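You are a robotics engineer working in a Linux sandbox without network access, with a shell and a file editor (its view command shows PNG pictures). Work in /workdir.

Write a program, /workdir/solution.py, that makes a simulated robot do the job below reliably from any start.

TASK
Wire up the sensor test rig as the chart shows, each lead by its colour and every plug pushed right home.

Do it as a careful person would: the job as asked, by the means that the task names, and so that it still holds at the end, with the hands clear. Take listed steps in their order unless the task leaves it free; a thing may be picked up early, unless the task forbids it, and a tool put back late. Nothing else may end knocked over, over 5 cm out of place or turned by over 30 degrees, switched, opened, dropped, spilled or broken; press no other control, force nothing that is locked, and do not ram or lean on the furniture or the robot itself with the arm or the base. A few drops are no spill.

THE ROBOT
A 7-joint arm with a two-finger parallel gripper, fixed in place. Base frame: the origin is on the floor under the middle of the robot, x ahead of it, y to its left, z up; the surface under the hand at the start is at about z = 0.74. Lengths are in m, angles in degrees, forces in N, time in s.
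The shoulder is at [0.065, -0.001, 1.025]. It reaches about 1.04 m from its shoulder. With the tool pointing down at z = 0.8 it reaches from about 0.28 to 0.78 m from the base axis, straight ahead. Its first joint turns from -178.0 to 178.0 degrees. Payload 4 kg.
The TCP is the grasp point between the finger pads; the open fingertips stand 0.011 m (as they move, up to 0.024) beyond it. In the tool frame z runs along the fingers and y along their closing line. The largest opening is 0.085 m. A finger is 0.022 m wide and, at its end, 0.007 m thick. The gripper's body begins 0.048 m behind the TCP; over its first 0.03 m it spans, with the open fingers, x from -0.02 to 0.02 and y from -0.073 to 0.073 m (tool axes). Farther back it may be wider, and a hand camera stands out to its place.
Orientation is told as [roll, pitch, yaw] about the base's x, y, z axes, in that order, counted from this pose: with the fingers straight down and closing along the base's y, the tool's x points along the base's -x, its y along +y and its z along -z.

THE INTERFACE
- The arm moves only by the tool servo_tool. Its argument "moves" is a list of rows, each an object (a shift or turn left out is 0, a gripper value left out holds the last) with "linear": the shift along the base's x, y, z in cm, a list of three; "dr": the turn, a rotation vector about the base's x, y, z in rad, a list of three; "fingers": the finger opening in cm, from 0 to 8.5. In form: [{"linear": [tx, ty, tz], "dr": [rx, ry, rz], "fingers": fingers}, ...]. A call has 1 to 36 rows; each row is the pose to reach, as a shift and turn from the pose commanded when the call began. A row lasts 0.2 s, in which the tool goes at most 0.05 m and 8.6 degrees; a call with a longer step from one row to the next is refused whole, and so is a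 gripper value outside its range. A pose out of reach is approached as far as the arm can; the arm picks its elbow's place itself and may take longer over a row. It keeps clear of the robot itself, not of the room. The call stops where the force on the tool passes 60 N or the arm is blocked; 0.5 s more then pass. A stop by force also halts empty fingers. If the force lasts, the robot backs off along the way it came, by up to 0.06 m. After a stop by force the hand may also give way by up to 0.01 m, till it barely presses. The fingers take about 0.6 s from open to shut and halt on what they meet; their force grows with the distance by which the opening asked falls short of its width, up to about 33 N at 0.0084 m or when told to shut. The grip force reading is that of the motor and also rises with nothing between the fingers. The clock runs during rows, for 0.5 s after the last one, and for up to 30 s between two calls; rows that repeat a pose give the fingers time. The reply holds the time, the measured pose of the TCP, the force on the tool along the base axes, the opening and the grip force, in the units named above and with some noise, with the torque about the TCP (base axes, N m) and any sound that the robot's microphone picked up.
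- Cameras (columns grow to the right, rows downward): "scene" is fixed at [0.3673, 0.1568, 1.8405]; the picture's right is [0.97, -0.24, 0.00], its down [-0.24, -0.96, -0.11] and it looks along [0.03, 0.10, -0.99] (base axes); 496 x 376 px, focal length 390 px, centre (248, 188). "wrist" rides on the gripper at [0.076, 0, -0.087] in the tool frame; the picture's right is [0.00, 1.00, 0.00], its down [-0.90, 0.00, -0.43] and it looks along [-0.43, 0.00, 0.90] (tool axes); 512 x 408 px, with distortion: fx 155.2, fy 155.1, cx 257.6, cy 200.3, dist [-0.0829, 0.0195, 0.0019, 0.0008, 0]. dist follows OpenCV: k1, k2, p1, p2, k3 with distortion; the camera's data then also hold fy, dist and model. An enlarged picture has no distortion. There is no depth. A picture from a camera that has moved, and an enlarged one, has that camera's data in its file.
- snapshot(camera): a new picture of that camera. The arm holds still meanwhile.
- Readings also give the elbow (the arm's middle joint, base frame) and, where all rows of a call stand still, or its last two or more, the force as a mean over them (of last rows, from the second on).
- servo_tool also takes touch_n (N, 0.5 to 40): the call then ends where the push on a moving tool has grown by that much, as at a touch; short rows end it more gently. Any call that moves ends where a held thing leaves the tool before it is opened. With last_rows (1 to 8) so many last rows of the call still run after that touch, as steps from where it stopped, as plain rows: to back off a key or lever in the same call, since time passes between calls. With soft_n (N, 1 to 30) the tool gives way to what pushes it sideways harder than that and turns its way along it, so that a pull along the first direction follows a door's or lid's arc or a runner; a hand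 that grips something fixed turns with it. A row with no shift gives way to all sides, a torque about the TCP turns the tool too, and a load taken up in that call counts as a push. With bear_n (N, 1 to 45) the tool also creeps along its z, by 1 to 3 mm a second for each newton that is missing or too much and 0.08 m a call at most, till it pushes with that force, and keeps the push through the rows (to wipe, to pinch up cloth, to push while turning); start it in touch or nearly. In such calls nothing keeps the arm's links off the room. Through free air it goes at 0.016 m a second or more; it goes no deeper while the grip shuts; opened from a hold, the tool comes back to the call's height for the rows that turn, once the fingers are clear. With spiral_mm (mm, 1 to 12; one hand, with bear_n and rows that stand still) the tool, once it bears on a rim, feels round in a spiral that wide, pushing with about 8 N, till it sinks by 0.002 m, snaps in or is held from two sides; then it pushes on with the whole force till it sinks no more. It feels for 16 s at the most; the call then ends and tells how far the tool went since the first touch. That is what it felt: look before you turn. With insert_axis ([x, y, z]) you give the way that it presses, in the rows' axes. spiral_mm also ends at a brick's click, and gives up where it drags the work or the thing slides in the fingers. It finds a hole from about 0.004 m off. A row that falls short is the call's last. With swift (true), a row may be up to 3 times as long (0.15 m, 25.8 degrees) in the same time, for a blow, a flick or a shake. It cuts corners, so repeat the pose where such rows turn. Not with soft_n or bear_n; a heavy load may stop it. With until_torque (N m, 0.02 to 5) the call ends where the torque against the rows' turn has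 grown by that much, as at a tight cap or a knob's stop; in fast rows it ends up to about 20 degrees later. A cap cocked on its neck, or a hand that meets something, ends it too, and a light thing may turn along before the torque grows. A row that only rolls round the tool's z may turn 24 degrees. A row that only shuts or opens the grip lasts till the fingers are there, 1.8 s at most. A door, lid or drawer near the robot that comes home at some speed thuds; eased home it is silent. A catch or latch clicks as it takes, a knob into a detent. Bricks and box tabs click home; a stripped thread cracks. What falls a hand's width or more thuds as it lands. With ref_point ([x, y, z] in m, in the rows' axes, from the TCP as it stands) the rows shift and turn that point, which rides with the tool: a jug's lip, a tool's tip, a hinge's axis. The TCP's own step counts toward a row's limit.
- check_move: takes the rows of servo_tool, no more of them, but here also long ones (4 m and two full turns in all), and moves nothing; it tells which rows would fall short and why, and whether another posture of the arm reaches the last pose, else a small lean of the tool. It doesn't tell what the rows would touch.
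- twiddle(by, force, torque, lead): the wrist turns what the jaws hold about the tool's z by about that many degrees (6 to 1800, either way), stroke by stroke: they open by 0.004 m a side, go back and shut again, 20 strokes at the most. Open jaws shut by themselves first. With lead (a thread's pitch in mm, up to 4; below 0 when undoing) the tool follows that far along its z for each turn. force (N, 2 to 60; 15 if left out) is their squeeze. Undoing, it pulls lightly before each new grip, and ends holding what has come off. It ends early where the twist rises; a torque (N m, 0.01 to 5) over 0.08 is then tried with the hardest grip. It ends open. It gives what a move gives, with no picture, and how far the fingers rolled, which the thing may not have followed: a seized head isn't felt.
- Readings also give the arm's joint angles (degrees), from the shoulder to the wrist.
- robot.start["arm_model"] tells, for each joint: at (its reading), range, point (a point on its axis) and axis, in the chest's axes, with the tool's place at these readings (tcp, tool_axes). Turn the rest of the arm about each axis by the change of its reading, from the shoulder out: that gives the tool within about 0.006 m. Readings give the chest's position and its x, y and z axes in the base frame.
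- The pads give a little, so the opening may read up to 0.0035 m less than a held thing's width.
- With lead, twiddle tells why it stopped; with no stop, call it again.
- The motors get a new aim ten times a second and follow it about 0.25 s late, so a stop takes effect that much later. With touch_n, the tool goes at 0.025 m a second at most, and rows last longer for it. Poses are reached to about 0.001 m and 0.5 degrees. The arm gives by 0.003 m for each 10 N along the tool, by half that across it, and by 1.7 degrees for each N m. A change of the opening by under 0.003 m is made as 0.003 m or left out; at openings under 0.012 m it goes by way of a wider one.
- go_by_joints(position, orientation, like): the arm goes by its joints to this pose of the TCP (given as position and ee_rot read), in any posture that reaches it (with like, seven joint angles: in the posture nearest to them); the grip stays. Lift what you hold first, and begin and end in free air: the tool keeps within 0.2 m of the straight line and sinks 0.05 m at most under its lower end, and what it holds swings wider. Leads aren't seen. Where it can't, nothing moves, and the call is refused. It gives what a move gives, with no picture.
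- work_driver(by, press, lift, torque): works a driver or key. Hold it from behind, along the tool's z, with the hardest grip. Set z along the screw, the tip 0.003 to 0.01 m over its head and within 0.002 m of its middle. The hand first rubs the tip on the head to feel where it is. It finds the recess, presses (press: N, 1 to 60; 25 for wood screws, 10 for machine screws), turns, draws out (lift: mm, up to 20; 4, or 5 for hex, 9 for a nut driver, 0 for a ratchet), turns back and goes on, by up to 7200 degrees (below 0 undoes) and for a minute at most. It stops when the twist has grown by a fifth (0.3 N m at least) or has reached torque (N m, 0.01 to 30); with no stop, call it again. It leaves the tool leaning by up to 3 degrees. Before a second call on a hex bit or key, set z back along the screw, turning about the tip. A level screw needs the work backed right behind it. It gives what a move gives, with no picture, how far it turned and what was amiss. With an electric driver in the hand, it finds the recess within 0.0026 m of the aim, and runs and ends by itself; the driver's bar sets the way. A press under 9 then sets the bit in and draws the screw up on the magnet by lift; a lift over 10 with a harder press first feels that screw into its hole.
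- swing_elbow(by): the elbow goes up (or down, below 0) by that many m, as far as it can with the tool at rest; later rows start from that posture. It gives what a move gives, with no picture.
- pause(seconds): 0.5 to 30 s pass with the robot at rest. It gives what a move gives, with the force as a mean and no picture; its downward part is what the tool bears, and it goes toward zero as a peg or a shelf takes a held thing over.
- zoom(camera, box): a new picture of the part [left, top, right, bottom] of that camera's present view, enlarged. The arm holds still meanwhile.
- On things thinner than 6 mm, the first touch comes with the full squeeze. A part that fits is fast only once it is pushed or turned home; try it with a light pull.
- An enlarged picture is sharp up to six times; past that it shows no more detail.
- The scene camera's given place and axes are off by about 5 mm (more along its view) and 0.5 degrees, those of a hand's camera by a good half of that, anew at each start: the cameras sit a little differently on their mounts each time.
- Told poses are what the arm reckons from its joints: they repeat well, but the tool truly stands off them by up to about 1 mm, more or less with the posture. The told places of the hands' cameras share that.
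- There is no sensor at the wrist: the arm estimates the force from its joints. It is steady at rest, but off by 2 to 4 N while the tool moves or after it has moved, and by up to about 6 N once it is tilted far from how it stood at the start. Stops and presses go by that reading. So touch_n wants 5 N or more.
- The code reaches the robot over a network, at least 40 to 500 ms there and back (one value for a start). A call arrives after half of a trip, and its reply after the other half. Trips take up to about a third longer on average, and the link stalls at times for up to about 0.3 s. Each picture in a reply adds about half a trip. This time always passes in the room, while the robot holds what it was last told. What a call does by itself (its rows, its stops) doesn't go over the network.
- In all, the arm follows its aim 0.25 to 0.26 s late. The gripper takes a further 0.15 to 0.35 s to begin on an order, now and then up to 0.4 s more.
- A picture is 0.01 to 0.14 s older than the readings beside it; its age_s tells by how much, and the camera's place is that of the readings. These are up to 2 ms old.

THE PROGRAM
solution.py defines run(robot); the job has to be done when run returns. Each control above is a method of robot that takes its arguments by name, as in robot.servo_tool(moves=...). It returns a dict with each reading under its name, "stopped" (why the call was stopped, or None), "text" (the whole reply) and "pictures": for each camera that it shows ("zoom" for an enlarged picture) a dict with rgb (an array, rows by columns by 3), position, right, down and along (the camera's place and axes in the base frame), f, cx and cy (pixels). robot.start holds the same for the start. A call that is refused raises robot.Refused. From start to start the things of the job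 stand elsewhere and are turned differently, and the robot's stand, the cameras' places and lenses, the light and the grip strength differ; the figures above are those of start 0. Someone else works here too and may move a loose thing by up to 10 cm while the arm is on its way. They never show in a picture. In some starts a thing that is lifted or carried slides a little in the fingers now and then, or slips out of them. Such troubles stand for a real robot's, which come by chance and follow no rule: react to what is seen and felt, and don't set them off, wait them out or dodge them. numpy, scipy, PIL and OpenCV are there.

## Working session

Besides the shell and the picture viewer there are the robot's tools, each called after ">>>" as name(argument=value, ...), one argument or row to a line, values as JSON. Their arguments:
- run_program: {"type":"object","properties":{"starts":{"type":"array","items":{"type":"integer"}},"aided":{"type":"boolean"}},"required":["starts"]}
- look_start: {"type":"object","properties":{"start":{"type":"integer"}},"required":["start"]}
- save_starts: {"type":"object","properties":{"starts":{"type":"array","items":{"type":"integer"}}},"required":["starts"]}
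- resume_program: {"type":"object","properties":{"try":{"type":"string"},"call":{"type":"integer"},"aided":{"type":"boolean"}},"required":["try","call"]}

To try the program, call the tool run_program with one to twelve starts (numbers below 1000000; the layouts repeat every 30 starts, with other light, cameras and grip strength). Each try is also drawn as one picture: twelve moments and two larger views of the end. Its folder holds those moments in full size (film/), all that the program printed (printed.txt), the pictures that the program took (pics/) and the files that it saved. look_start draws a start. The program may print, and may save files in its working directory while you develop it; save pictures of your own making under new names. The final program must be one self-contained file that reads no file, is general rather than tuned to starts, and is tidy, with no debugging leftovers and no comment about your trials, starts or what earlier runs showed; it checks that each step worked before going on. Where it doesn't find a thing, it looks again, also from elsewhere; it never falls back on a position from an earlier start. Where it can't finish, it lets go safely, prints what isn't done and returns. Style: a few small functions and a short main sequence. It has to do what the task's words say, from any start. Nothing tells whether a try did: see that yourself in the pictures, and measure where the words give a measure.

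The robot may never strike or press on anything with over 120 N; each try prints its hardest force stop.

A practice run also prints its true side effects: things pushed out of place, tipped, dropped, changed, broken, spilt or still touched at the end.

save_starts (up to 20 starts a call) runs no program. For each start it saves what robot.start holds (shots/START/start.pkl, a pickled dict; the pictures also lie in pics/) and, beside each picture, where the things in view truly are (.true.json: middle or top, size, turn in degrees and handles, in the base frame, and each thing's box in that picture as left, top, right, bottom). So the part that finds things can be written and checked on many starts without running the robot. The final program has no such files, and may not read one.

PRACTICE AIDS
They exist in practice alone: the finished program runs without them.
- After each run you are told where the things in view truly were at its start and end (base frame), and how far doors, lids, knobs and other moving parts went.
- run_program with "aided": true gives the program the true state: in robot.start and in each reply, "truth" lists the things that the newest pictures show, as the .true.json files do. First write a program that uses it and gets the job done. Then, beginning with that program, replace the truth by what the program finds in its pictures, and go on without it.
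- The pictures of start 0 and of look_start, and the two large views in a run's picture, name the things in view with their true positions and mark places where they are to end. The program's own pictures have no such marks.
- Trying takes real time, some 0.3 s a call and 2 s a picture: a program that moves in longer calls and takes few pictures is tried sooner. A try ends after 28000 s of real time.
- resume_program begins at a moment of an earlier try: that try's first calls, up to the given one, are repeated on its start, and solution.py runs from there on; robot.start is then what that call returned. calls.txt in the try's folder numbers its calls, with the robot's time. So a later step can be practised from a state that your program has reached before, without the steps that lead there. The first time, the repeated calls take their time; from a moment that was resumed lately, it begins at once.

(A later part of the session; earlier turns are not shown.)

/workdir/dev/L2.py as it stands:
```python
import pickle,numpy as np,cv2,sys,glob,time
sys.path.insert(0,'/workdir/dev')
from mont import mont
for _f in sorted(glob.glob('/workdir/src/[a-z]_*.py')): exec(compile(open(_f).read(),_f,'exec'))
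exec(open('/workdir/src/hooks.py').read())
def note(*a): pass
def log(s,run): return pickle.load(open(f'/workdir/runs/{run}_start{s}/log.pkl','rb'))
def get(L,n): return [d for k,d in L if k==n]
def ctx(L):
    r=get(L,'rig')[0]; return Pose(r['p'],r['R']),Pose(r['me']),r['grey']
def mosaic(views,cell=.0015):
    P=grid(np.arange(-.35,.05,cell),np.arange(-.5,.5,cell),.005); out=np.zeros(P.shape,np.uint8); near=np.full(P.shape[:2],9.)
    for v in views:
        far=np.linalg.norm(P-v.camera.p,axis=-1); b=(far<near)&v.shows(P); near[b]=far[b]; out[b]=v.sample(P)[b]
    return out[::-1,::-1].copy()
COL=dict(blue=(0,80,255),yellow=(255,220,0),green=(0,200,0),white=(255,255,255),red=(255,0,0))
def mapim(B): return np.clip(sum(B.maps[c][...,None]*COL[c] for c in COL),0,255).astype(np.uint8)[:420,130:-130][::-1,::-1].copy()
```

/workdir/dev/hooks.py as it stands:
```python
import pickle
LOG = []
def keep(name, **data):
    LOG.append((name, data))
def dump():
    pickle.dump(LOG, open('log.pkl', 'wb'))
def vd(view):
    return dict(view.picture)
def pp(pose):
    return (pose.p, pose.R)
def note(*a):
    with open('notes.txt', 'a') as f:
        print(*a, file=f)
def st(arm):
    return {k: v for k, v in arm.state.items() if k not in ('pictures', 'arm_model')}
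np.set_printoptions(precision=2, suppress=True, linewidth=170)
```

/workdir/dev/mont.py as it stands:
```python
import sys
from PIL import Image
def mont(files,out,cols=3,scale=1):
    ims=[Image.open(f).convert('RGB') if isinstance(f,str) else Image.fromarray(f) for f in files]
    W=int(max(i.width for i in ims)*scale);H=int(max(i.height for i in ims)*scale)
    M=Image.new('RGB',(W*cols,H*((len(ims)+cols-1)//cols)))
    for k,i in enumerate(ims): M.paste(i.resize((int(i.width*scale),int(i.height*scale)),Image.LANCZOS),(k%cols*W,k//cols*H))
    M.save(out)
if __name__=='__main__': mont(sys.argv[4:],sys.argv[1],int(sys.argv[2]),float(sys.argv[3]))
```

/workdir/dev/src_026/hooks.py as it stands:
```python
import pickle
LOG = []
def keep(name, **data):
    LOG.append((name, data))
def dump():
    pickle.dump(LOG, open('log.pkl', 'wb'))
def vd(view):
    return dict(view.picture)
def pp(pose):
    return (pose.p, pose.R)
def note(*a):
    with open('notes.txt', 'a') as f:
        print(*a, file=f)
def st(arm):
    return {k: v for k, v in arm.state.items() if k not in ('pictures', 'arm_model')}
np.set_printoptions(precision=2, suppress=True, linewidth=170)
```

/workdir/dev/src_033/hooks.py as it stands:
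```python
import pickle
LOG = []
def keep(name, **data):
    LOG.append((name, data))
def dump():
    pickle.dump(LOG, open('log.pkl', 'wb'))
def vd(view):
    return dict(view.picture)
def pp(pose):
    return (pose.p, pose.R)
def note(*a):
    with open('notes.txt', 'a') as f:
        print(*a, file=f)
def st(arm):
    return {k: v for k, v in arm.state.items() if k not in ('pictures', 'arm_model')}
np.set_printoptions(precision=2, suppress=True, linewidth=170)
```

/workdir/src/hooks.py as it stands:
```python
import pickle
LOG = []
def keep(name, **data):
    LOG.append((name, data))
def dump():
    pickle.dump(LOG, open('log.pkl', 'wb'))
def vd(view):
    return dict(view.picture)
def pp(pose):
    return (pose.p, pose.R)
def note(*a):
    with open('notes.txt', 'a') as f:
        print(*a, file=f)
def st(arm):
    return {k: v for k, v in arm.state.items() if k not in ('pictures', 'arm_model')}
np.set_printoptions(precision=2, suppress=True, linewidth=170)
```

```bash
cd /workdir; for d in runs/034_*; do echo $d $(grep -E "^TEST|RESULT|TROUBLE|seat" $d/notes.txt | sed 's/TEST \([A-Z 12]*\).*/\n  \1/; s/RESULT//; s/seat [A-Z]* *[12]* //' | tr -s ' '); done; grep -A90 -m1 "TEST RECEIVER" runs/034_start21/notes.txt | cut -c1-140
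```

```text
runs/034_start17 USB 2 A True B True 0.76 [-5.93 0.4 0. ] D True 0.88 [0.57 0.09 0. ] RECEIVER B True A True 0.77 [-5.12 0.48 0. ] D False 0.78 [-4.44 0.41 0. ] LAN 2 A False B False 0.79 [-5.55 0.12 0. ] D False 0.8 [-4.26 0.19 0. ] RADIO B True A True 0.77 [-5.6 0.21 0. ] D False 0.76 [-4.04 0.29 0. ]
runs/034_start18 USB 2 A True B True 0.36 [-5.98 -1.04 0. ] D False 0.35 [-6.04 -1.71 0. ] 0.0 [-1. -2.33 0. ] 0.0 [-1. -2.33 0. ] USB 2 A False B False 0.37 [-6.15 -1.53 0. ] D False 0.36 [-5.71 -1.55 0. ] USB 2 A True B True 0.35 [-5.83 1.01 0. ] D False 0.35 [-6.21 1.31 0. ]
runs/034_start20 RECEIVER B False A True 0.48 [0.1 0.68 0. ] D False 0.49 [0.32 0.61 0. ] RECEIVER B False A False 0.48 [-0.1 0.5 0. ] D False 0.48 [ 0.31 -0.67 0. ] RECEIVER B False A False 0.46 [ 0.17 -0.62 0. ] D False 0.48 [ 0.4 -0.48 0. ] RECEIVER B False A True 0.82 [-4.33 -0.53 0. ] D False 0.83 [-4.66 -0.29 0. ]
runs/034_start21 RECEIVER B True A True 0.78 [-5.58 -0.15 0. ] D False 0.83 [-4.45 -0.51 0. ] USB 2 A True B True 0.34 [-5.49 -1.27 0. ] D False 0.32 [-5.4 -1.22 0. ] USB 2 A True B True 0.8 [-4.48 -0.28 0. ] D False 0.86 [0.13 0. 0. ]
runs/034_start29 0.3 [-6.07 0.97 0. ] 0.44 [0.17 0.66 0. ] IN 0.0 [-0.99 -2.29 0. ] 0.0 [-0.99 -2.29 0. ] IN 0.0 [-0.99 -2.29 0. ] 0.0 [-0.99 -2.29 0. ] IN 0.0 [-0.99 -2.29 0. ] 0.0 [-0.99 -2.29 0. ] RECEIVER B True A True 0.8 [-4.77 0.1 0. ] D False 0.81 [0.95 0.51 0. ]
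runs/034_start34 TROUBLE something is in the way of the fingers at the white plug USB 2 A True B True 0.79 [-6.43 0.52 0. ] D False 0.21 [ 0.27 -0.8 0. ] USB 2 A True B True 0.76 [-5.4 -0.1 0. ] D True 0.85 [ 0.54 -0.05 0. ] RECEIVER B True A True 0.78 [-7.26 0.62 0. ] D False 0.43 [0.35 0.61 0. ]
runs/034_start38 0.0 [-0.99 -2.24 0. ] 0.0 [-0.99 -2.24 0. ] RECEIVER B True A True 0.44 [ 0.6 -0.4 0. ] D False 0.46 [0.62 0.9 0. ] TROUBLE the fingers did not close on the lead 0.0 [-4.7 -2.1 0. ] 0.0 [-0.99 -2.24 0. ] TROUBLE the fingers did not close on the lead TROUBLE the fingers did not close on the lead TROUBLE something is in the way of the fingers at the white plug TROUBLE something is in the way of the fingers at the white plug
runs/034_start43 RECEIVER B True A True 0.47 [-0.18 0.68 0. ] D False 0.49 [-0.19 0.41 0. ] RECEIVER B True A True 0.46 [-0.37 0.56 0. ] D False 0.5 [0.03 0.8 0. ] RECEIVER B True A True 0.5 [0.1 0.58 0. ] D False 0.49 [-0.14 0.66 0. ]
TEST RECEIVER [ -54.5   52.1   -5.3   72.9  -10.3   46.3 -121.8]
    B0 [-9.53 -0.05  0.06] -0.2 0.0 [-1.5  1.  -1.3] [-0.23 -0.24  0.18]  
    B1 [-8.73  0.65 -0.04] -0.2 0.0 [-0.9  1.3 -1.5] [-0.29 -0.16  0.13]  
    B2 [-7.63 -0.3  -0.44] -0.2 0.0 [-1.2  1.7 -0.8] [-0.4  -0.05  0.08]  
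    B3 [-7.13  0.01 -0.44] -0.2 -0.1 [-2.3  1.6 -1. ] [-0.44 -0.08  0.05]  
    B4 [-7.07  0.31 -0.28] -0.3 -0.1 [-2.9  1.3 -0.9] [-0.44 -0.04  0.04]  
    B5 [-6.11  0.17 -0.43] 0.1 -0.1 [-3.5  2.2 -0.3] [-0.35 -0.15  0.12]  
    B6 [-6.11  0.17 -0.33] 0.1 -0.1 [-5.2  2.   0.2] [-0.3  -0.02  0.13]  
    B7 [-5.85  0.17 -0.37] 0.0 -0.1 [-5.9  1.6  0.3] [-0.32  0.01  0.13]  
    B8 [-5.69  0.03 -0.41] -0.1 -0.2 [-7.3  1.5  0.8] [-0.38  0.08  0.15]  
    B9 [-5.33  0.28 -0.34] -0.2 -0.2 [-7.8  2.1  0.1] [-0.29  0.1   0.13]  
    B10 [-5.27  0.28 -0.28] -0.3 -0.2 [-9.1  1.8  0.1] [-0.25  0.13  0.14]  
    B11 [-4.13 -0.   -0.24] -0.2 -0.3 [-9.7  1.8  1.4] [-0.34  0.13  0.13]  
    B12 [-4.11  0.04 -0.21] -0.4 -0.3 [-9.9  1.5  0.3] [-0.33  0.21  0.1 ]  
    B13 [-3.75 -0.01 -0.25] -0.5 -0.3 [-11.2   2.2   1.3] [-0.29  0.24  0.11]  
    B14 [-3.75  0.19 -0.35] -0.5 -0.3 [-11.5   2.3   1.1] [-0.27  0.26  0.11]  
    B15 [-3.49  0.16 -0.38] -0.6 -0.4 [-12.5   2.2   1.3] [-0.29  0.27  0.12]  
    B16 [-3.33  0.26 -0.42] -0.7 -0.4 [-13.3   2.1   1.4] [-0.3   0.29  0.09]  
    B17 [-2.57 -0.04 -0.15] -0.8 -0.4 [-15.1   3.7   2.5] [-0.21  0.34  0.14]  
    B18 [-2.57  0.06 -0.15] -0.8 -0.4 [-14.    2.2   0.5] [-0.26  0.36  0.09]  
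    B19 [ 1.51 -0.25 -0.18] -0.6 -0.3 [-10.2   2.   -1.2] [-0.41  0.24  0.05] snap 
  RESULT B True
    pull0 [ 1.55 -0.25 -0.25] -0.5 -0.3 [-9.6  2.  -1.2] [-0.43  0.22  0.06]  
    pull1 [ 1.59 -0.2  -0.21] -0.4 -0.3 [-7.5  0.8 -2. ] [-0.45  0.17  0.03]  
    pull2 [ 1.53 -0.2  -0.18] -0.3 -0.3 [-6.3  0.9 -2.2] [-0.47  0.18  0.02]  
    pull3 [ 1.57 -0.25 -0.24] -0.2 -0.3 [-4.3 -0.3 -3. ] [-0.48  0.14  0.02]  
    pull4 [ 1.61 -0.25 -0.21] -0.1 -0.3 [-3.3 -0.2 -3.2] [-0.49  0.12  0.02]  
    pull5 [ 1.55 -0.2  -0.27] 0.0 -0.4 [-2.2 -1.5 -3.8] [-0.5   0.08 -0.02]  
    pull6 [ 1.55 -0.2  -0.27] 0.0 -0.4 [-1.1 -1.3 -3.9] [-0.52  0.08 -0.02]  
    pull7 [ 1.53 -0.15 -0.2 ] 0.2 -0.4 [ 1.  -2.5 -4.9] [-0.52  0.07 -0.04]  
    pull8 [ 1.53 -0.21 -0.2 ] 0.2 -0.3 [ 2.1 -2.4 -5. ] [-0.54  0.07 -0.05]  
    pull9 [ 1.51 -0.16 -0.23] 0.4 -0.3 [ 4.3 -3.6 -6. ] [-0.56  0.02 -0.08]  
    pull10 [ 1.51 -0.16 -0.23] 0.4 -0.3 [ 5.4 -3.5 -6.1] [-0.55  0.01 -0.08]  
    pull11 [ 1.45 -0.08 -0.19] 0.5 -0.2 [ 6.4 -3.3 -6.4] [-0.52 -0.01 -0.1 ]  
    pull12 [ 1.09  0.24 -0.46] 0.6 -0.3 [ 7.2 -4.2 -6.7] [-0.56 -0.02 -0.13]  
    pull13 [ 0.99  0.28 -0.46] 0.6 -0.2 [ 8.5 -4.2 -7. ] [-0.57 -0.06 -0.12]  
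    pull14 [ 0.83  0.28 -0.42] 0.7 -0.2 [ 9.6 -4.  -7.1] [-0.56 -0.06 -0.12]  
    pull15 [ 0.17  0.53 -0.48] 0.8 -0.3 [11.2 -5.  -7.7] [-0.56 -0.09 -0.15]  
    pull16 [-0.33  0.33 -0.28] 0.8 -0.3 [11.5 -5.  -7.6] [-0.58 -0.09 -0.15]  
    pull17 [-1.13  0.33 -0.38] 0.8 -0.3 [11.4 -5.  -7.6] [-0.58 -0.07 -0.18]  
    pull18 [-4.21  0.19 -0.56] 0.6 -0.3 [ 4.9 -2.  -3.2] [-0.45  0.12  0.  ]  
    pull19 [-10.13   1.7    2.24] 0.3 -0.0 [-0.5  1.1 -1.2] [-0.11 -0.08  0.1 ] pop 
    A0 [-9.01 -0.58  0.17] 0.1 -0.1 [-0.5  0.3 -1.3] [ 0.02 -0.07  0.18]  
    A1 [-8.21  0.42 -0.13] 0.1 -0.1 [-0.6  0.4 -1.3] [-0.03 -0.07  0.16]  
    A2 [-7.25 -0.18 -0.47] 0.0 -0.1 [-1.5  0.5 -1.2] [-0.03 -0.09  0.12]  
    A3 [-6.95  0.02 -0.37] 0.0 -0.1 [-2.2 -0.  -1.6] [-0.06 -0.07  0.11]  
    A4 [-6.69 -0.23 -0.3 ] -0.1 -0.1 [-3.4  1.  -0.9] [-0.1  -0.08  0.11]  
    A5 [-6.23 -0.13 -0.34] -0.2 -0.1 [-3.8  0.8 -0.8] [-0.15  0.01  0.1 ]  
    A6 [-6.33 -0.23 -0.34] -0.2 -0.1 [-4.3  0.9 -0.6] [-0.13  0.01  0.12]  
    A7 [-5.87 -0.21 -0.28] -0.3 -0.2 [-5.3  0.8 -0.4] [-0.18  0.05  0.08]  
    A8 [-5.31 -0.37 -0.21] -0.4 -0.2 [-7.3  1.8  0.7] [-0.14  0.05  0.09]  
    A9 [-5.21 -0.43 -0.21] -0.4 -0.1 [-7.8  2.2  0.8] [-0.14  0.07  0.07]  
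    A10 [-5.05 -0.47 -0.14] -0.5 -0.2 [-8.8  2.1  1. ] [-0.17  0.09  0.08]  
    A11 [-4.19 -0.32 -0.28] -0.6 -0.2 [-10.4   3.2   0.9] [-0.23  0.03  0.15]  
    A12 [-3.99 -0.32 -0.28] -0.6 -0.2 [-11.7   3.5   1. ] [-0.2   0.06  0.17]  
    A13 [-3.83 -0.22 -0.21] -0.7 -0.2 [-12.7   3.3   1.2] [-0.2   0.07  0.15]  
    A14 [-3.57 -0.17 -0.35] -0.8 -0.1 [-13.9   4.8   2.2] [-0.21  0.1   0.19]  
    A15 [-3.37 -0.17 -0.35] -0.8 -0.1 [-14.6   4.6   2.1] [-0.23  0.11  0.17]  
    A16 [-2.81 -0.31 -0.28] -0.9 -0.2 [-15.6   4.4   2.4] [-0.2   0.12  0.17]  
    A17 [-2.75 -0.32 -0.22] -1.0 -0.1 [-16.7   5.2   3.2] [-0.19  0.13  0.19]  
    A18 [ 1.41 -0.52 -0.18] -0.6 -0.2 [-12.4   4.2   3.7] [-0.33  0.05  0.16] snap 
  RESULT A True
    pull0 [ 1.41 -0.52 -0.18] -0.6 -0.2 [-11.4   3.7   2.2] [-0.35  0.06  0.16]  
    pull1 [ 1.35 -0.52 -0.14] -0.5 -0.2 [-9.5  2.7  1.3] [-0.36  0.02  0.13]  
    pull2 [ 1.39 -0.48 -0.11] -0.4 -0.1 [-8.4  2.8  1. ] [-0.38  0.02  0.11]  
    pull3 [ 1.43 -0.43 -0.17] -0.3 -0.1 [-6.3  1.7  0. ] [-0.37 -0.03  0.11]  
    pull4 [ 1.37 -0.53 -0.14] -0.2 -0.1 [-5.   1.6 -0.4] [-0.4  -0.02  0.09]  
    pull5 [ 1.41 -0.48 -0.1 ] -0.1 -0.1 [-2.9  0.5 -1.2] [-0.39 -0.05  0.08]  
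    pull6 [ 1.35 -0.48 -0.17] 0.0 -0.1 [-1.5  0.4 -1.5] [-0.44 -0.07  0.05]  
    pull7 [ 1.35 -0.48 -0.17] 0.0 -0.1 [-1.1  0.8 -1.3] [-0.4  -0.09  0.09]  
    pull8 [ 1.43 -0.43 -0.1 ] 0.2 -0.1 [ 1.6 -0.7 -2.3] [-0.41 -0.17  0.05]  
    pull9 [ 1.37 -0.49 -0.16] 0.3 -0.0 [ 2.7 -0.5 -2.5] [-0.41 -0.19  0.03]  
    pull10 [ 1.31 -0.44 -0.13] 0.4 -0.1 [ 4.9 -1.3 -3.3] [-0.49 -0.21  0.01]  
    pull11 [ 1.35 -0.44 -0.19] 0.5 -0.1 [ 6.1 -1.2 -3.5] [-0.46 -0.23  0.01]  
    pull12 [ 1.19 -0.29 -0.36] 0.6 -0.1 [ 7.8 -2.  -4.1] [-0.46 -0.29  0.02]  
    pull13 [ 0.89 -0.19 -0.36] 0.6 -0.1 [ 7.9 -2.1 -4. ] [-0.46 -0.29  0.02]  
    pull14 [ 0.33  0.26 -0.22] 0.7 -0.1 [ 8.6 -2.  -4.6] [-0.38 -0.34  0.02]  
    pull15 [ 0.03  0.36 -0.22] 0.7 -0.1 [ 9.  -2.2 -4.9] [-0.4  -0.35  0.02]  
    pull16 [-0.97  0.16 -0.42] 0.7 -0.1 [ 9.2 -1.5 -4.5] [-0.38 -0.33  0.06]  
    pull17 [-2.47  0.36 -0.52] 0.7 -0.1 [ 9.3 -1.2 -4.3] [-0.34 -0.31  0.07]  
    pull18 [-10.37  -0.03  -0.9 ] 0.2 -0.1 [ 0.8  1.  -0.7] [-0.01  0.04  0.15] pop 
    pre [-4.29 -0.03 -0.41] -0.1 -0.1 [-0.5  0.7 -0.9] [-0.22  0.16  0.22]  stopped in row 13: the force o
  seat RECEIVER 0.78 [-5.58 -0.15  0.  ]
  down None [0.03 0.32 0.12] [-0.   1.6  0.2]
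  behind 0.0068
    D0 [-8.06 -0.08  0.14] 0.3 0.0 [-0.3  1.3  0.3] [-0.17  0.06  0.12]  
    D1 [-7.96 -0.06  0.24] 0.3 -0.1 [-0.5  1.4  0.4] [-0.21  0.03  0.12]  
    D2 [-6.46 -0.28  0.34] 0.3 0.0 [-0.3  0.8  0.4] [-0.12  0.07  0.1 ]  
    D3 [-5.76  0.12  0.24] 0.3 0.0 [-0.4  0.9  0.4] [-0.11  0.04  0.07]  
    D4 [-4.99 -0.08  0.66] 0.2 0.0 [-1.7  0.7  0.7] [-0.15  0.05  0.05]  
    D5 [-4.93 -0.11  0.59] 0.1 -0.1 [-3.4  1.5  0.8] [-0.15  0.11  0.05]  
```

```bash
cd /workdir; python - <<'EOF'
import glob,re,numpy as np
for d in sorted(glob.glob('runs/034_*')):
    cur=[];name=None
    for l in open(d+'/notes.txt'):
        if l.startswith('TEST'): name=l[5:l.index('[')]; 
        m=re.match(r'\s+(A|B|D|pull)(\d+) \[(.*?)\] (\S+) (\S+) \[(.*?)\] \[(.*?)\] ?(\w*)',l)
        if m: cur.append((m.group(1),np.array(m.group(3).split(),float),np.array(m.group(6).split(),float),m.group(8)))
        elif cur or 0:
            for tag in ('pull','A','B','D'):
                c=[r for r in cur if r[0]==tag]
                if not c: continue
                k=int(np.argmax([abs(r[2][0]) if tag!='pull' else r[2][0] for r in c]))
                print(d[-2:],name,tag,len(c),'peak',c[k][2],'at',c[k][1],'end x',c[-1][1][0],[r[3] for r in c if r[3]])
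            cur=[]
EOF
```

```text
17 USB 2  A 17 peak [-15.5    1.19   4.7 ] at [-2.64 -0.14  0.28] end x 1.34 ['snap']
17 USB 2  pull 16 peak [ 9.6  0.1 -3.2] at [ 0.51 -0.18 -0.03] end x -10.14 ['pop']
17 USB 2  B 16 peak [-14.4    0.19   1.5 ] at [-3.22 -0.22  0.21] end x 1.16 ['snap']
17 USB 2  pull 15 peak [ 9.2  0.6 -9.7] at [ 0.3  -0.41  0.06] end x -7.46 ['pop']
17 USB 2  D 22 peak [-21.4   -0.71   2.1 ] at [-2.82 -0.49 -3.94] end x 0.98 ['snap']
17 RECEIVER  B 17 peak [-15.5   -1.81   2.4 ] at [-4.14  0.2   0.11] end x -0.02 ['snap']
17 RECEIVER  pull 18 peak [10.8 -6.4 -9.2] at [-3.58  0.43 -0.  ] end x -10.96 ['pop']
17 RECEIVER  A 17 peak [-16.4    1.89   5.1 ] at [-3.86  0.04  0.28] end x -0.04 ['snap']
17 RECEIVER  pull 17 peak [10.8 -4.4 -5.2] at [-3.7   0.41  0.17] end x -10.66 ['pop']
17 RECEIVER  D 22 peak [-2.21e+01 -1.00e-02  0.00e+00] at [-3.63 -2.05 -4.54] end x -3.63 []
17 LAN 2  A 20 peak [-15.3   -2.01   8.2 ] at [-3.56 -0.41  0.9 ] end x -3.56 []
17 LAN 2  pull 15 peak [ 3.3 -0.6  2.4] at [-7.25 -0.27  0.68] end x -7.25 []
17 LAN 2  B 20 peak [-17.    -2.31   2.7 ] at [-3.92 -0.43  1.05] end x -3.92 []
17 LAN 2  pull 16 peak [  3.3  -0.6 -10.2] at [-7.31 -0.24  1.03] end x -7.31 []
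17 LAN 2  D 22 peak [-25.9   -3.11   2.7 ] at [-4.07  0.08 -3.87] end x -4.07 []
17 RADIO  B 19 peak [-17.8   -2.51   0.7 ] at [-4.17 -0.08 -0.33] end x 0.11 ['snap']
17 RADIO  pull 17 peak [ 8.7 -5.  -7.3] at [-3.85  0.47 -0.57] end x -11.3 ['pop']
17 RADIO  A 19 peak [-16.1    1.99   4.2 ] at [-4.17 -0.13 -0.33] end x -0.13 ['snap']
17 RADIO  pull 15 peak [ 8.2 -0.8 -2. ] at [-3.45  0.14 -0.37] end x -11.04 ['pop']
17 RADIO  D 22 peak [-27.2    0.79   5.2 ] at [-3.9  -0.37 -3.87] end x -3.9 []
18 USB 2  A 16 peak [-18.31   1.21   2.6 ] at [-3.54 -0.18 -0.1 ] end x 0.37 ['snap']
18 USB 2  pull 15 peak [ 6.43 -1.06 -6.5 ] at [-2.19  0.34  0.09] end x -9.61 ['pop']
18 USB 2  B 20 peak [-19.3   1.5   2.9] at [-3.26 -0.18  1.06] end x 0.65 ['snap']
18 USB 2  pull 22 peak [  8.06  -3.68 -11.9 ] at [-1.41  0.48  4.26] end x -11.33 ['pop']
18 USB 2  D 22 peak [-3.11  1.13  0.3 ] at [-6.93  0.3   0.78] end x 11.92 []
18 USB 2  A 20 peak [-19.66   1.71   3.1 ] at [-0.7  -0.48 -1.03] end x -0.7 []
18 USB 2  pull 17 peak [-1.41  0.14 -0.7 ] at [-4.73  0.43  0.45] end x -8.12 []
18 USB 2  B 20 peak [-22.34   1.99   2.7 ] at [-0.7  -0.03 -0.43] end x -0.7 []
18 USB 2  pull 18 peak [ 1.13 -0.57  0.3 ] at [-5.35  1.71  1.92] end x -7.75 []
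18 USB 2  D 22 peak [-2.69  0.28  0.1 ] at [-0.89 -0.31 -0.54] end x 12.4 []
18 USB 2  A 15 peak [-16.26   2.13   5.5 ] at [-3.81 -0.2   0.2 ] end x 0.27 ['snap']
18 USB 2  pull 15 peak [ 8.91 -0.57 -3.5 ] at [-3.57 -0.41 -0.08] end x -9.47 ['pop']
18 USB 2  B 17 peak [-17.33  -1.9    1.3 ] at [-3.95  0.21  0.32] end x 0.28 ['snap']
18 USB 2  pull 17 peak [  8.41  -5.59 -10.1 ] at [-2.81  0.27  0.38] end x -9.25 ['pop']
18 USB 2  D 22 peak [-3.68  1.27 -2.5 ] at [ 9.01  0.31 -0.54] end x 12.19 []
20 RECEIVER  B 20 peak [-21.07   1.12   4.1 ] at [-3.24 -0.41  0.6 ] end x -3.24 []
20 RECEIVER  pull 19 peak [ 6.86 -7.7  -5.4 ] at [-4.08  0.16  0.36] end x -8.26 []
20 RECEIVER  A 20 peak [-22.84   4.16   8.7 ] at [-3.21 -0.56  0.41] end x 1.08 ['snap']
20 RECEIVER  pull 20 peak [10.47 -4.94 -3.  ] at [-2.07  0.2  -0.13] end x -9.95 ['pop']
20 RECEIVER  D 22 peak [-1.48 -1.2   1.3 ] at [-1.9  -0.12 -0.06] end x 12.8 []
20 RECEIVER  B 20 peak [-21.28   1.05   3.6 ] at [-3.37 -0.64  0.39] end x -3.3 []
20 RECEIVER  pull 21 peak [ 9.9  -8.34 -8.  ] at [-4.08  0.13  0.42] end x -10.7 []
20 RECEIVER  A 20 peak [-21.99   2.89  10.5 ] at [-2.61 -0.59  0.2 ] end x -2.61 []
20 RECEIVER  pull 17 peak [ 2.69 -4.95  2.5 ] at [-4.12 -0.16  0.39] end x -7.67 []
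20 RECEIVER  D 22 peak [-1.48 -2.05  1.1 ] at [-8.2   0.07  0.7 ] end x 12.16 []
20 RECEIVER  B 20 peak [-19.02  -0.08   3.3 ] at [-3.95 -0.4   0.91] end x -3.92 []
20 RECEIVER  pull 20 peak [10.05 -8.48 -7.2 ] at [-4.75  0.15  0.98] end x -9.71 []
20 RECEIVER  A 20 peak [-23.83   4.72  10.9 ] at [-3.23 -0.44  0.55] end x -3.23 []
20 RECEIVER  pull 18 peak [ 4.46 -4.73  1.  ] at [-3.04 -0.6   0.45] end x -7.65 []
20 RECEIVER  D 22 peak [-0.78 -0.78  0.4 ] at [-2.64  0.43  0.72] end x 12.06 []
20 RECEIVER  B 20 peak [-22.27   1.61   3.4 ] at [-4.51 -0.63  0.9 ] end x -4.51 []
20 RECEIVER  pull 19 peak [ 6.09 -7.21 -5.7 ] at [-5.18  0.25  0.53] end x -9.19 []
20 RECEIVER  A 20 peak [-21.71   4.02   9.9 ] at [-4.   -0.56  0.67] end x 0.65 ['snap']
20 RECEIVER  pull 21 peak [11.67 -6.71 -2.9 ] at [-2.65  0.01 -0.27] end x -11.35 ['pop']
20 RECEIVER  D 22 peak [-20.86   2.89   0.  ] at [-3.74 -3.59 -6.46] end x -3.67 []
21 RECEIVER  B 20 peak [-15.1   3.7   2.5] at [-2.57 -0.04 -0.15] end x 1.51 ['snap']
21 RECEIVER  pull 20 peak [11.5 -5.  -7.6] at [-0.33  0.33 -0.28] end x -10.13 ['pop']
21 RECEIVER  A 19 peak [-16.7   5.2   3.2] at [-2.75 -0.32 -0.22] end x 1.41 ['snap']
21 RECEIVER  pull 19 peak [ 9.3 -1.2 -4.3] at [-2.47  0.36 -0.52] end x -10.37 ['pop']
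21 RECEIVER  D 22 peak [-21.8   5.2   1.2] at [-4.16 -1.18 -4.86] end x -4.16 []
21 USB 2  A 17 peak [-17.1   3.8   1.6] at [-3.73  0.05  0.05] end x 0.49 ['snap']
21 USB 2  pull 17 peak [ 8.6  0.7 -7.5] at [-3.43  0.17 -0.13] end x -10.11 ['pop']
21 USB 2  B 17 peak [-16.    0.7   1.7] at [-3.58  0.25 -0.09] end x 0.29 ['snap']
21 USB 2  pull 17 peak [ 10.   -3.  -11.2] at [-2.51  0.47  0.2 ] end x -8.51 ['pop']
21 USB 2  D 22 peak [1.  1.8 0.7] at [1.87 0.09 0.26] end x 12.17 []
21 USB 2  A 15 peak [-15.3   3.8   4.9] at [-3.95 -0.41 -0.26] end x 0.07 ['snap']
21 USB 2  pull 14 peak [10.   0.6 -6.5] at [-2.23  0.36 -0.21] end x -9.11 ['pop']
21 USB 2  B 17 peak [-14.6   2.2   0.8] at [-4.05  0.39  0.46] end x 0.23 ['snap']
21 USB 2  pull 16 peak [10.8 -1.1 -9.4] at [-1.09  0.3   0.45] end x -8.77 ['pop']
21 USB 2  D 22 peak [-24.6    4.59   1.3 ] at [-4.26  0.56 -5.34] end x -4.26 []
29 RECEIVER  B 17 peak [-13.93   0.47   0.4 ] at [-2.92  0.13  0.2 ] end x 1.16 ['snap']
29 RECEIVER  pull 17 peak [11.53 -3.59 -8.8 ] at [-2.2   0.48  0.16] end x -7.85 ['pop']
29 RECEIVER  A 17 peak [-15.91   1.88   5.4 ] at [-2.84 -0.23  0.17] end x 1.19 ['snap']
29 RECEIVER  pull 16 peak [10.68 -2.32 -3.5 ] at [-2.66  0.21 -0.17] end x -8.32 ['pop']
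29 RECEIVER  D 22 peak [-23.69   3.15   0.  ] at [-3.66 -0.82 -5.88] end x -3.66 []
34 USB 2  A 18 peak [-18.6    2.47   6.5 ] at [-3.26 -0.22  0.23] end x 1.32 ['snap']
34 USB 2  pull 17 peak [11.31  1.13 -4.8 ] at [-2.86 -0.39 -0.17] end x -8.96 ['pop']
34 USB 2  B 18 peak [-14.71   1.56   2.6 ] at [-3.03 -0.14  0.03] end x 0.84 ['snap']
34 USB 2  pull 16 peak [ 10.32   1.13 -12.2 ] at [-1.55 -0.38  0.11] end x -8.21 ['pop']
34 USB 2  D 22 peak [ 0.85  1.56 -0.1 ] at [-3.81 -0.03  0.76] end x 11.46 []
34 USB 2  A 16 peak [-14.99   2.26   4.7 ] at [-4.18 -0.17 -0.31] end x -0.17 ['snap']
34 USB 2  pull 15 peak [10.82  0.78 -5.8 ] at [-3.15 -0.04 -0.28] end x -9.43 ['pop']
34 USB 2  B 15 peak [-13.72   1.56   1.  ] at [-4.06 -0.29 -0.2 ] end x -0.86 ['snap']
34 USB 2  pull 16 peak [ 11.46  -2.55 -12.5 ] at [-3.22  0.16 -0.11] end x -9.22 ['pop']
34 USB 2  D 20 peak [-22.34   1.13   2.2 ] at [-3.88 -0.6  -5.91] end x -0.0 ['snap']
34 RECEIVER  B 17 peak [-15.27   2.4    2.3 ] at [-5.09 -0.1  -0.34] end x -1.43 ['snap']
34 RECEIVER  pull 17 peak [12.3  -4.24 -7.  ] at [-4.18  0.45 -0.38] end x -10.27 ['pop']
34 RECEIVER  A 15 peak [-16.69   4.81   4.5 ] at [-5.2  -0.3  -0.23] end x -1.45 ['snap']
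34 RECEIVER  pull 17 peak [11.24 -3.04 -4.2 ] at [-4.65  0.21 -0.67] end x -11.6 ['pop']
34 RECEIVER  D 22 peak [ 2.33  0.07 -1.1 ] at [ 7.01 -0.2   0.51] end x 12.03 []
38 RECEIVER  B 18 peak [-16.76  -1.62   3.5 ] at [-1.8   0.41 -0.26] end x 1.46 ['snap']
38 RECEIVER  pull 17 peak [10.11 -3.89 -7.1 ] at [-0.92  0.83 -0.47] end x -9.09 ['pop']
38 RECEIVER  A 18 peak [-14.99   0.72   6.1 ] at [-1.93  0.43 -0.19] end x 2.26 ['snap']
38 RECEIVER  pull 15 peak [10.18  0.14 -3.6 ] at [-1.42  0.24 -0.37] end x -7.22 ['pop']
38 RECEIVER  D 22 peak [-0.78  0.64  1.9 ] at [-1.85 -0.19  0.59] end x 11.23 []
43 RECEIVER  B 19 peak [-15.77   2.63   1.1 ] at [-2.96 -0.42 -0.12] end x 0.94 ['snap']
43 RECEIVER  pull 19 peak [10.88 -5.1  -7.9 ] at [-1.97 -0.04  0.01] end x -10.68 ['pop']
43 RECEIVER  A 18 peak [-16.75   5.04   0.8 ] at [-3.19 -0.5  -0.04] end x 0.99 ['snap']
43 RECEIVER  pull 18 peak [10.04 -2.98 -6.6 ] at [-1.72 -0.05  0.02] end x -9.97 ['pop']
43 RECEIVER  D 22 peak [-1.77  1.49 -0.8 ] at [11.18  0.09 -0.49] end x 12.6 []
43 RECEIVER  B 18 peak [-15.41   2.85  -0.6 ] at [-3.27 -0.38  0.19] end x 0.81 ['snap']
43 RECEIVER  pull 19 peak [11.52 -5.88 -9.3 ] at [-2.67  0.1   0.28] end x -11.67 ['pop']
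43 RECEIVER  A 19 peak [-16.47   3.91   3.6 ] at [-3.33 -0.49  0.16] end x 0.96 ['snap']
43 RECEIVER  pull 20 peak [11.03 -3.97 -5.7 ] at [-2.81  0.15  0.16] end x -11.28 ['pop']
43 RECEIVER  D 22 peak [ 1.13 -0.14 -1.8 ] at [-2.15 -0.6  -0.61] end x 12.56 []
43 RECEIVER  B 17 peak [-14.92   0.65   0.6 ] at [-4.05 -0.41  0.91] end x -0.04 ['snap']
43 RECEIVER  pull 20 peak [11.66 -7.15 -7.9 ] at [-3.14  0.16  0.67] end x -11.99 ['pop']
43 RECEIVER  A 18 peak [-17.18   5.32   5.  ] at [-4.12 -0.55  0.64] end x 0.2 ['snap']
43 RECEIVER  pull 19 peak [10.46 -4.54 -6.4 ] at [-3.71  0.18  0.4 ] end x -12.33 ['pop']
43 RECEIVER  D 22 peak [ 0.99  0.14 -0.3 ] at [1.   0.7  0.71] end x 11.96 []
```

```bash
cd /workdir; grep -A200 "TEST RECEIVER" runs/034_start29/notes.txt | grep -E "^    D|behind|seat" | cut -c1-120 | head -30;  grep -A200 "TEST USB 2" runs/034_start17/notes.txt | grep -E "^    D|behind|seat" | cut -c1-120 | head -28; python - <<'EOF'
exec(open('/workdir/dev/L2.py').read())
L=log(20,'034'); ims=[np.asarray(h['pic']['rgb']) for h in get(L,'after')][:8]
L=log(17,'034'); ims+=[np.asarray(h['pic']['rgb']) for h in get(L,'after')][4:12]
mont(ims,'/tmp/a.png',4,.8)
EOF
```

```text
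  seat RECEIVER 0.8 [-4.77  0.1   0.  ]
  behind 0.0076
    D0 [-8.68 -0.3   0.74] -0.1 -0.1 [ 0.71 -0.28  0.6 ] [-0.    0.03  0.13]  
    D1 [-7.9  -0.37  0.44] -0.1 -0.1 [ 0.21 -0.64 -0.1 ] [ 0.05 -0.01  0.15]  
    D2 [-6.14  0.03 -0.26] -0.1 -0.1 [-0.07 -1.06 -1.3 ] [ 0.02 -0.09  0.16]  
    D3 [-5.71  0.27  0.74] -0.1 -0.1 [ 0.99  1.42 -0.8 ] [-0.36  0.08  0.1 ]  
    D4 [-4.58 -0.11  0.54] -0.1 -0.1 [ 1.27  0.43 -1.  ] [-0.13  0.11  0.1 ]  
    D5 [-4.62 -0.25  0.07] -0.2 -0.1 [-1.41  0.42 -0.3 ] [-0.06  0.11  0.12]  
    D6 [-4.73 -0.25 -0.11] -0.3 -0.2 [-4.03  0.21  0.5 ] [-0.09  0.08  0.1 ]  
    D7 [-4.38 -0.39 -0.85] -0.5 -0.2 [-6.29  0.2   0.5 ] [-0.01  0.01  0.11]  
    D8 [-4.35 -0.42 -1.02] -0.6 -0.2 [-7.43  0.34  0.4 ] [-0.01  0.05  0.1 ]  
    D9 [-4.31 -0.49 -1.39] -0.7 -0.2 [-9.05  1.4   0.4 ] [-0.07  0.1   0.13]  
    D10 [-4.42 -0.63 -1.76] -0.8 -0.3 [-10.82   0.9   -0.3 ] [-0.04  0.09  0.17]  
    D11 [-4.46 -0.56 -2.13] -0.9 -0.2 [-10.82   0.76  -0.3 ] [-0.06  0.07  0.18]  
    D12 [-4.36 -0.63 -2.3 ] -1.0 -0.3 [-12.23   1.32  -0.6 ] [-0.06  0.1   0.18]  
    D13 [-4.22 -0.52 -2.95] -1.2 -0.3 [-13.79   1.89  -0.3 ] [-0.07  0.14  0.19]  
    D14 [-3.98 -0.56 -3.32] -1.3 -0.3 [-15.06   1.18   0.1 ] [-0.04  0.17  0.19]  
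    D15 [-3.92 -0.52 -3.66] -1.5 -0.3 [-16.12   1.39  -0.5 ] [-0.03  0.23  0.19]  
    D16 [-4.24 -0.66 -3.93] -1.6 -0.3 [-17.89   2.02  -0.1 ] [-0.06  0.22  0.2 ]  
    D17 [-4.21 -0.69 -4.3 ] -1.7 -0.3 [-19.31   2.73   0.2 ] [-0.08  0.26  0.25]  
    D18 [-3.85 -0.76 -4.7 ] -1.7 -0.3 [-19.02   2.02  -0.4 ] [-0.02  0.28  0.23]  
    D19 [-3.86 -0.73 -5.04] -1.9 -0.3 [-20.86   1.88  -0.6 ] [-0.04  0.27  0.24]  
    D20 [-3.76 -0.68 -5.31] -2.0 -0.3 [-22.14   2.44  -0.1 ] [-0.04  0.32  0.23]  
    D21 [-3.66 -0.82 -5.88] -2.1 -0.3 [-23.69   3.15   0.  ] [-0.06  0.35  0.26]  
  seat RECEIVER 0.81 [0.95 0.51 0.  ]
  seat USB 2 0.76 [-5.93  0.4   0.  ]
  behind 0.0072
    D0 [-9.19 -0.6   0.41] 0.3 -0.3 [-0.8 -1.9  0.4] [0.23 0.04 0.19]  
    D1 [-7.69 -0.2   0.61] 0.3 -0.3 [-0.7 -1.3  1.5] [ 0.26 -0.04  0.13]  
    D2 [-6.59 -0.7   0.81] 0.3 -0.3 [-1.5 -2.3  1.9] [ 0.36 -0.15  0.14]  
    D3 [-5.79 -1.24  0.61] 0.3 -0.3 [-1.3 -2.4  2.4] [ 0.34 -0.18  0.07]  
    D4 [-4.59 -0.54  0.71] 0.3 -0.3 [-1.4 -1.8  1.5] [ 0.22 -0.08  0.03]  
    D5 [-4.63 -0.6   0.44] 0.2 -0.3 [-3.  -1.5  1.7] [ 0.25 -0.06  0.12]  
    D6 [-4.6  -0.7  -0.01] 0.0 -0.3 [-5.3 -1.6  2. ] [ 0.25 -0.05  0.15]  
    D7 [-4.5  -0.6  -0.21] 0.0 -0.3 [-5.2 -1.5  2. ] [ 0.24 -0.05  0.15]  
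    D8 [-4.44 -0.5  -0.78] -0.1 -0.3 [-6.4 -1.6  1. ] [0.2  0.02 0.09]  
    D9 [-4.52 -0.57 -0.82] -0.3 -0.4 [-7.7 -1.2  1.5] [0.17 0.04 0.09]  
    D10 [-4.55 -0.76 -1.09] -0.4 -0.3 [-9.1 -0.9  1.5] [0.2  0.05 0.1 ]  
    D11 [-4.53 -0.83 -1.63] -0.6 -0.4 [-10.7  -1.3   1.7] [0.14 0.12 0.14]  
    D12 [-4.37 -0.93 -1.61] -0.7 -0.4 [-12.2   -0.71   1.8 ] [0.18 0.18 0.2 ]  
    D13 [-4.31 -0.73 -2.38] -0.8 -0.4 [-14.1   -1.11   1.9 ] [0.16 0.16 0.25]  
    D14 [-4.24 -0.68 -2.55] -0.9 -0.4 [-14.3   -1.01   1.9 ] [0.16 0.11 0.26]  
    D15 [-4.08 -0.88 -2.82] -1.0 -0.4 [-16.1   -0.21   1.9 ] [0.1  0.16 0.27]  
    D16 [-3.82 -0.98 -3.19] -1.1 -0.4 [-17.9   -1.01   2.4 ] [0.21 0.12 0.31]  
    D17 [-3.6  -0.94 -3.13] -1.3 -0.4 [-18.8   -0.31   2.1 ] [0.16 0.19 0.32]  
    D18 [-3.5  -0.77 -3.63] -1.3 -0.3 [-19.3   -0.31   3.  ] [0.09 0.32 0.33]  
    D19 [-3.04 -0.64 -3.6 ] -1.4 -0.4 [-19.9    0.09   2.1 ] [0.14 0.32 0.28]  
    D20 [-2.82 -0.49 -3.94] -1.6 -0.4 [-21.4   -0.71   2.1 ] [0.12 0.41 0.28]  
    D21 [ 0.98 -0.24 -2.29] -1.1 -0.4 [-16.8    1.19   1.7 ] [0.03 0.15 0.1 ] snap 
  seat USB 2 0.88 [0.57 0.09 0.  ]
  seat RECEIVER 0.77 [-5.12  0.48  0.  ]
  behind 0.0081
    D0 [-8.75  0.05  0.54] 0.2 0.4 [-1.6 -1.1 -1.8] [ 0.21 -0.14  0.14]  
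```

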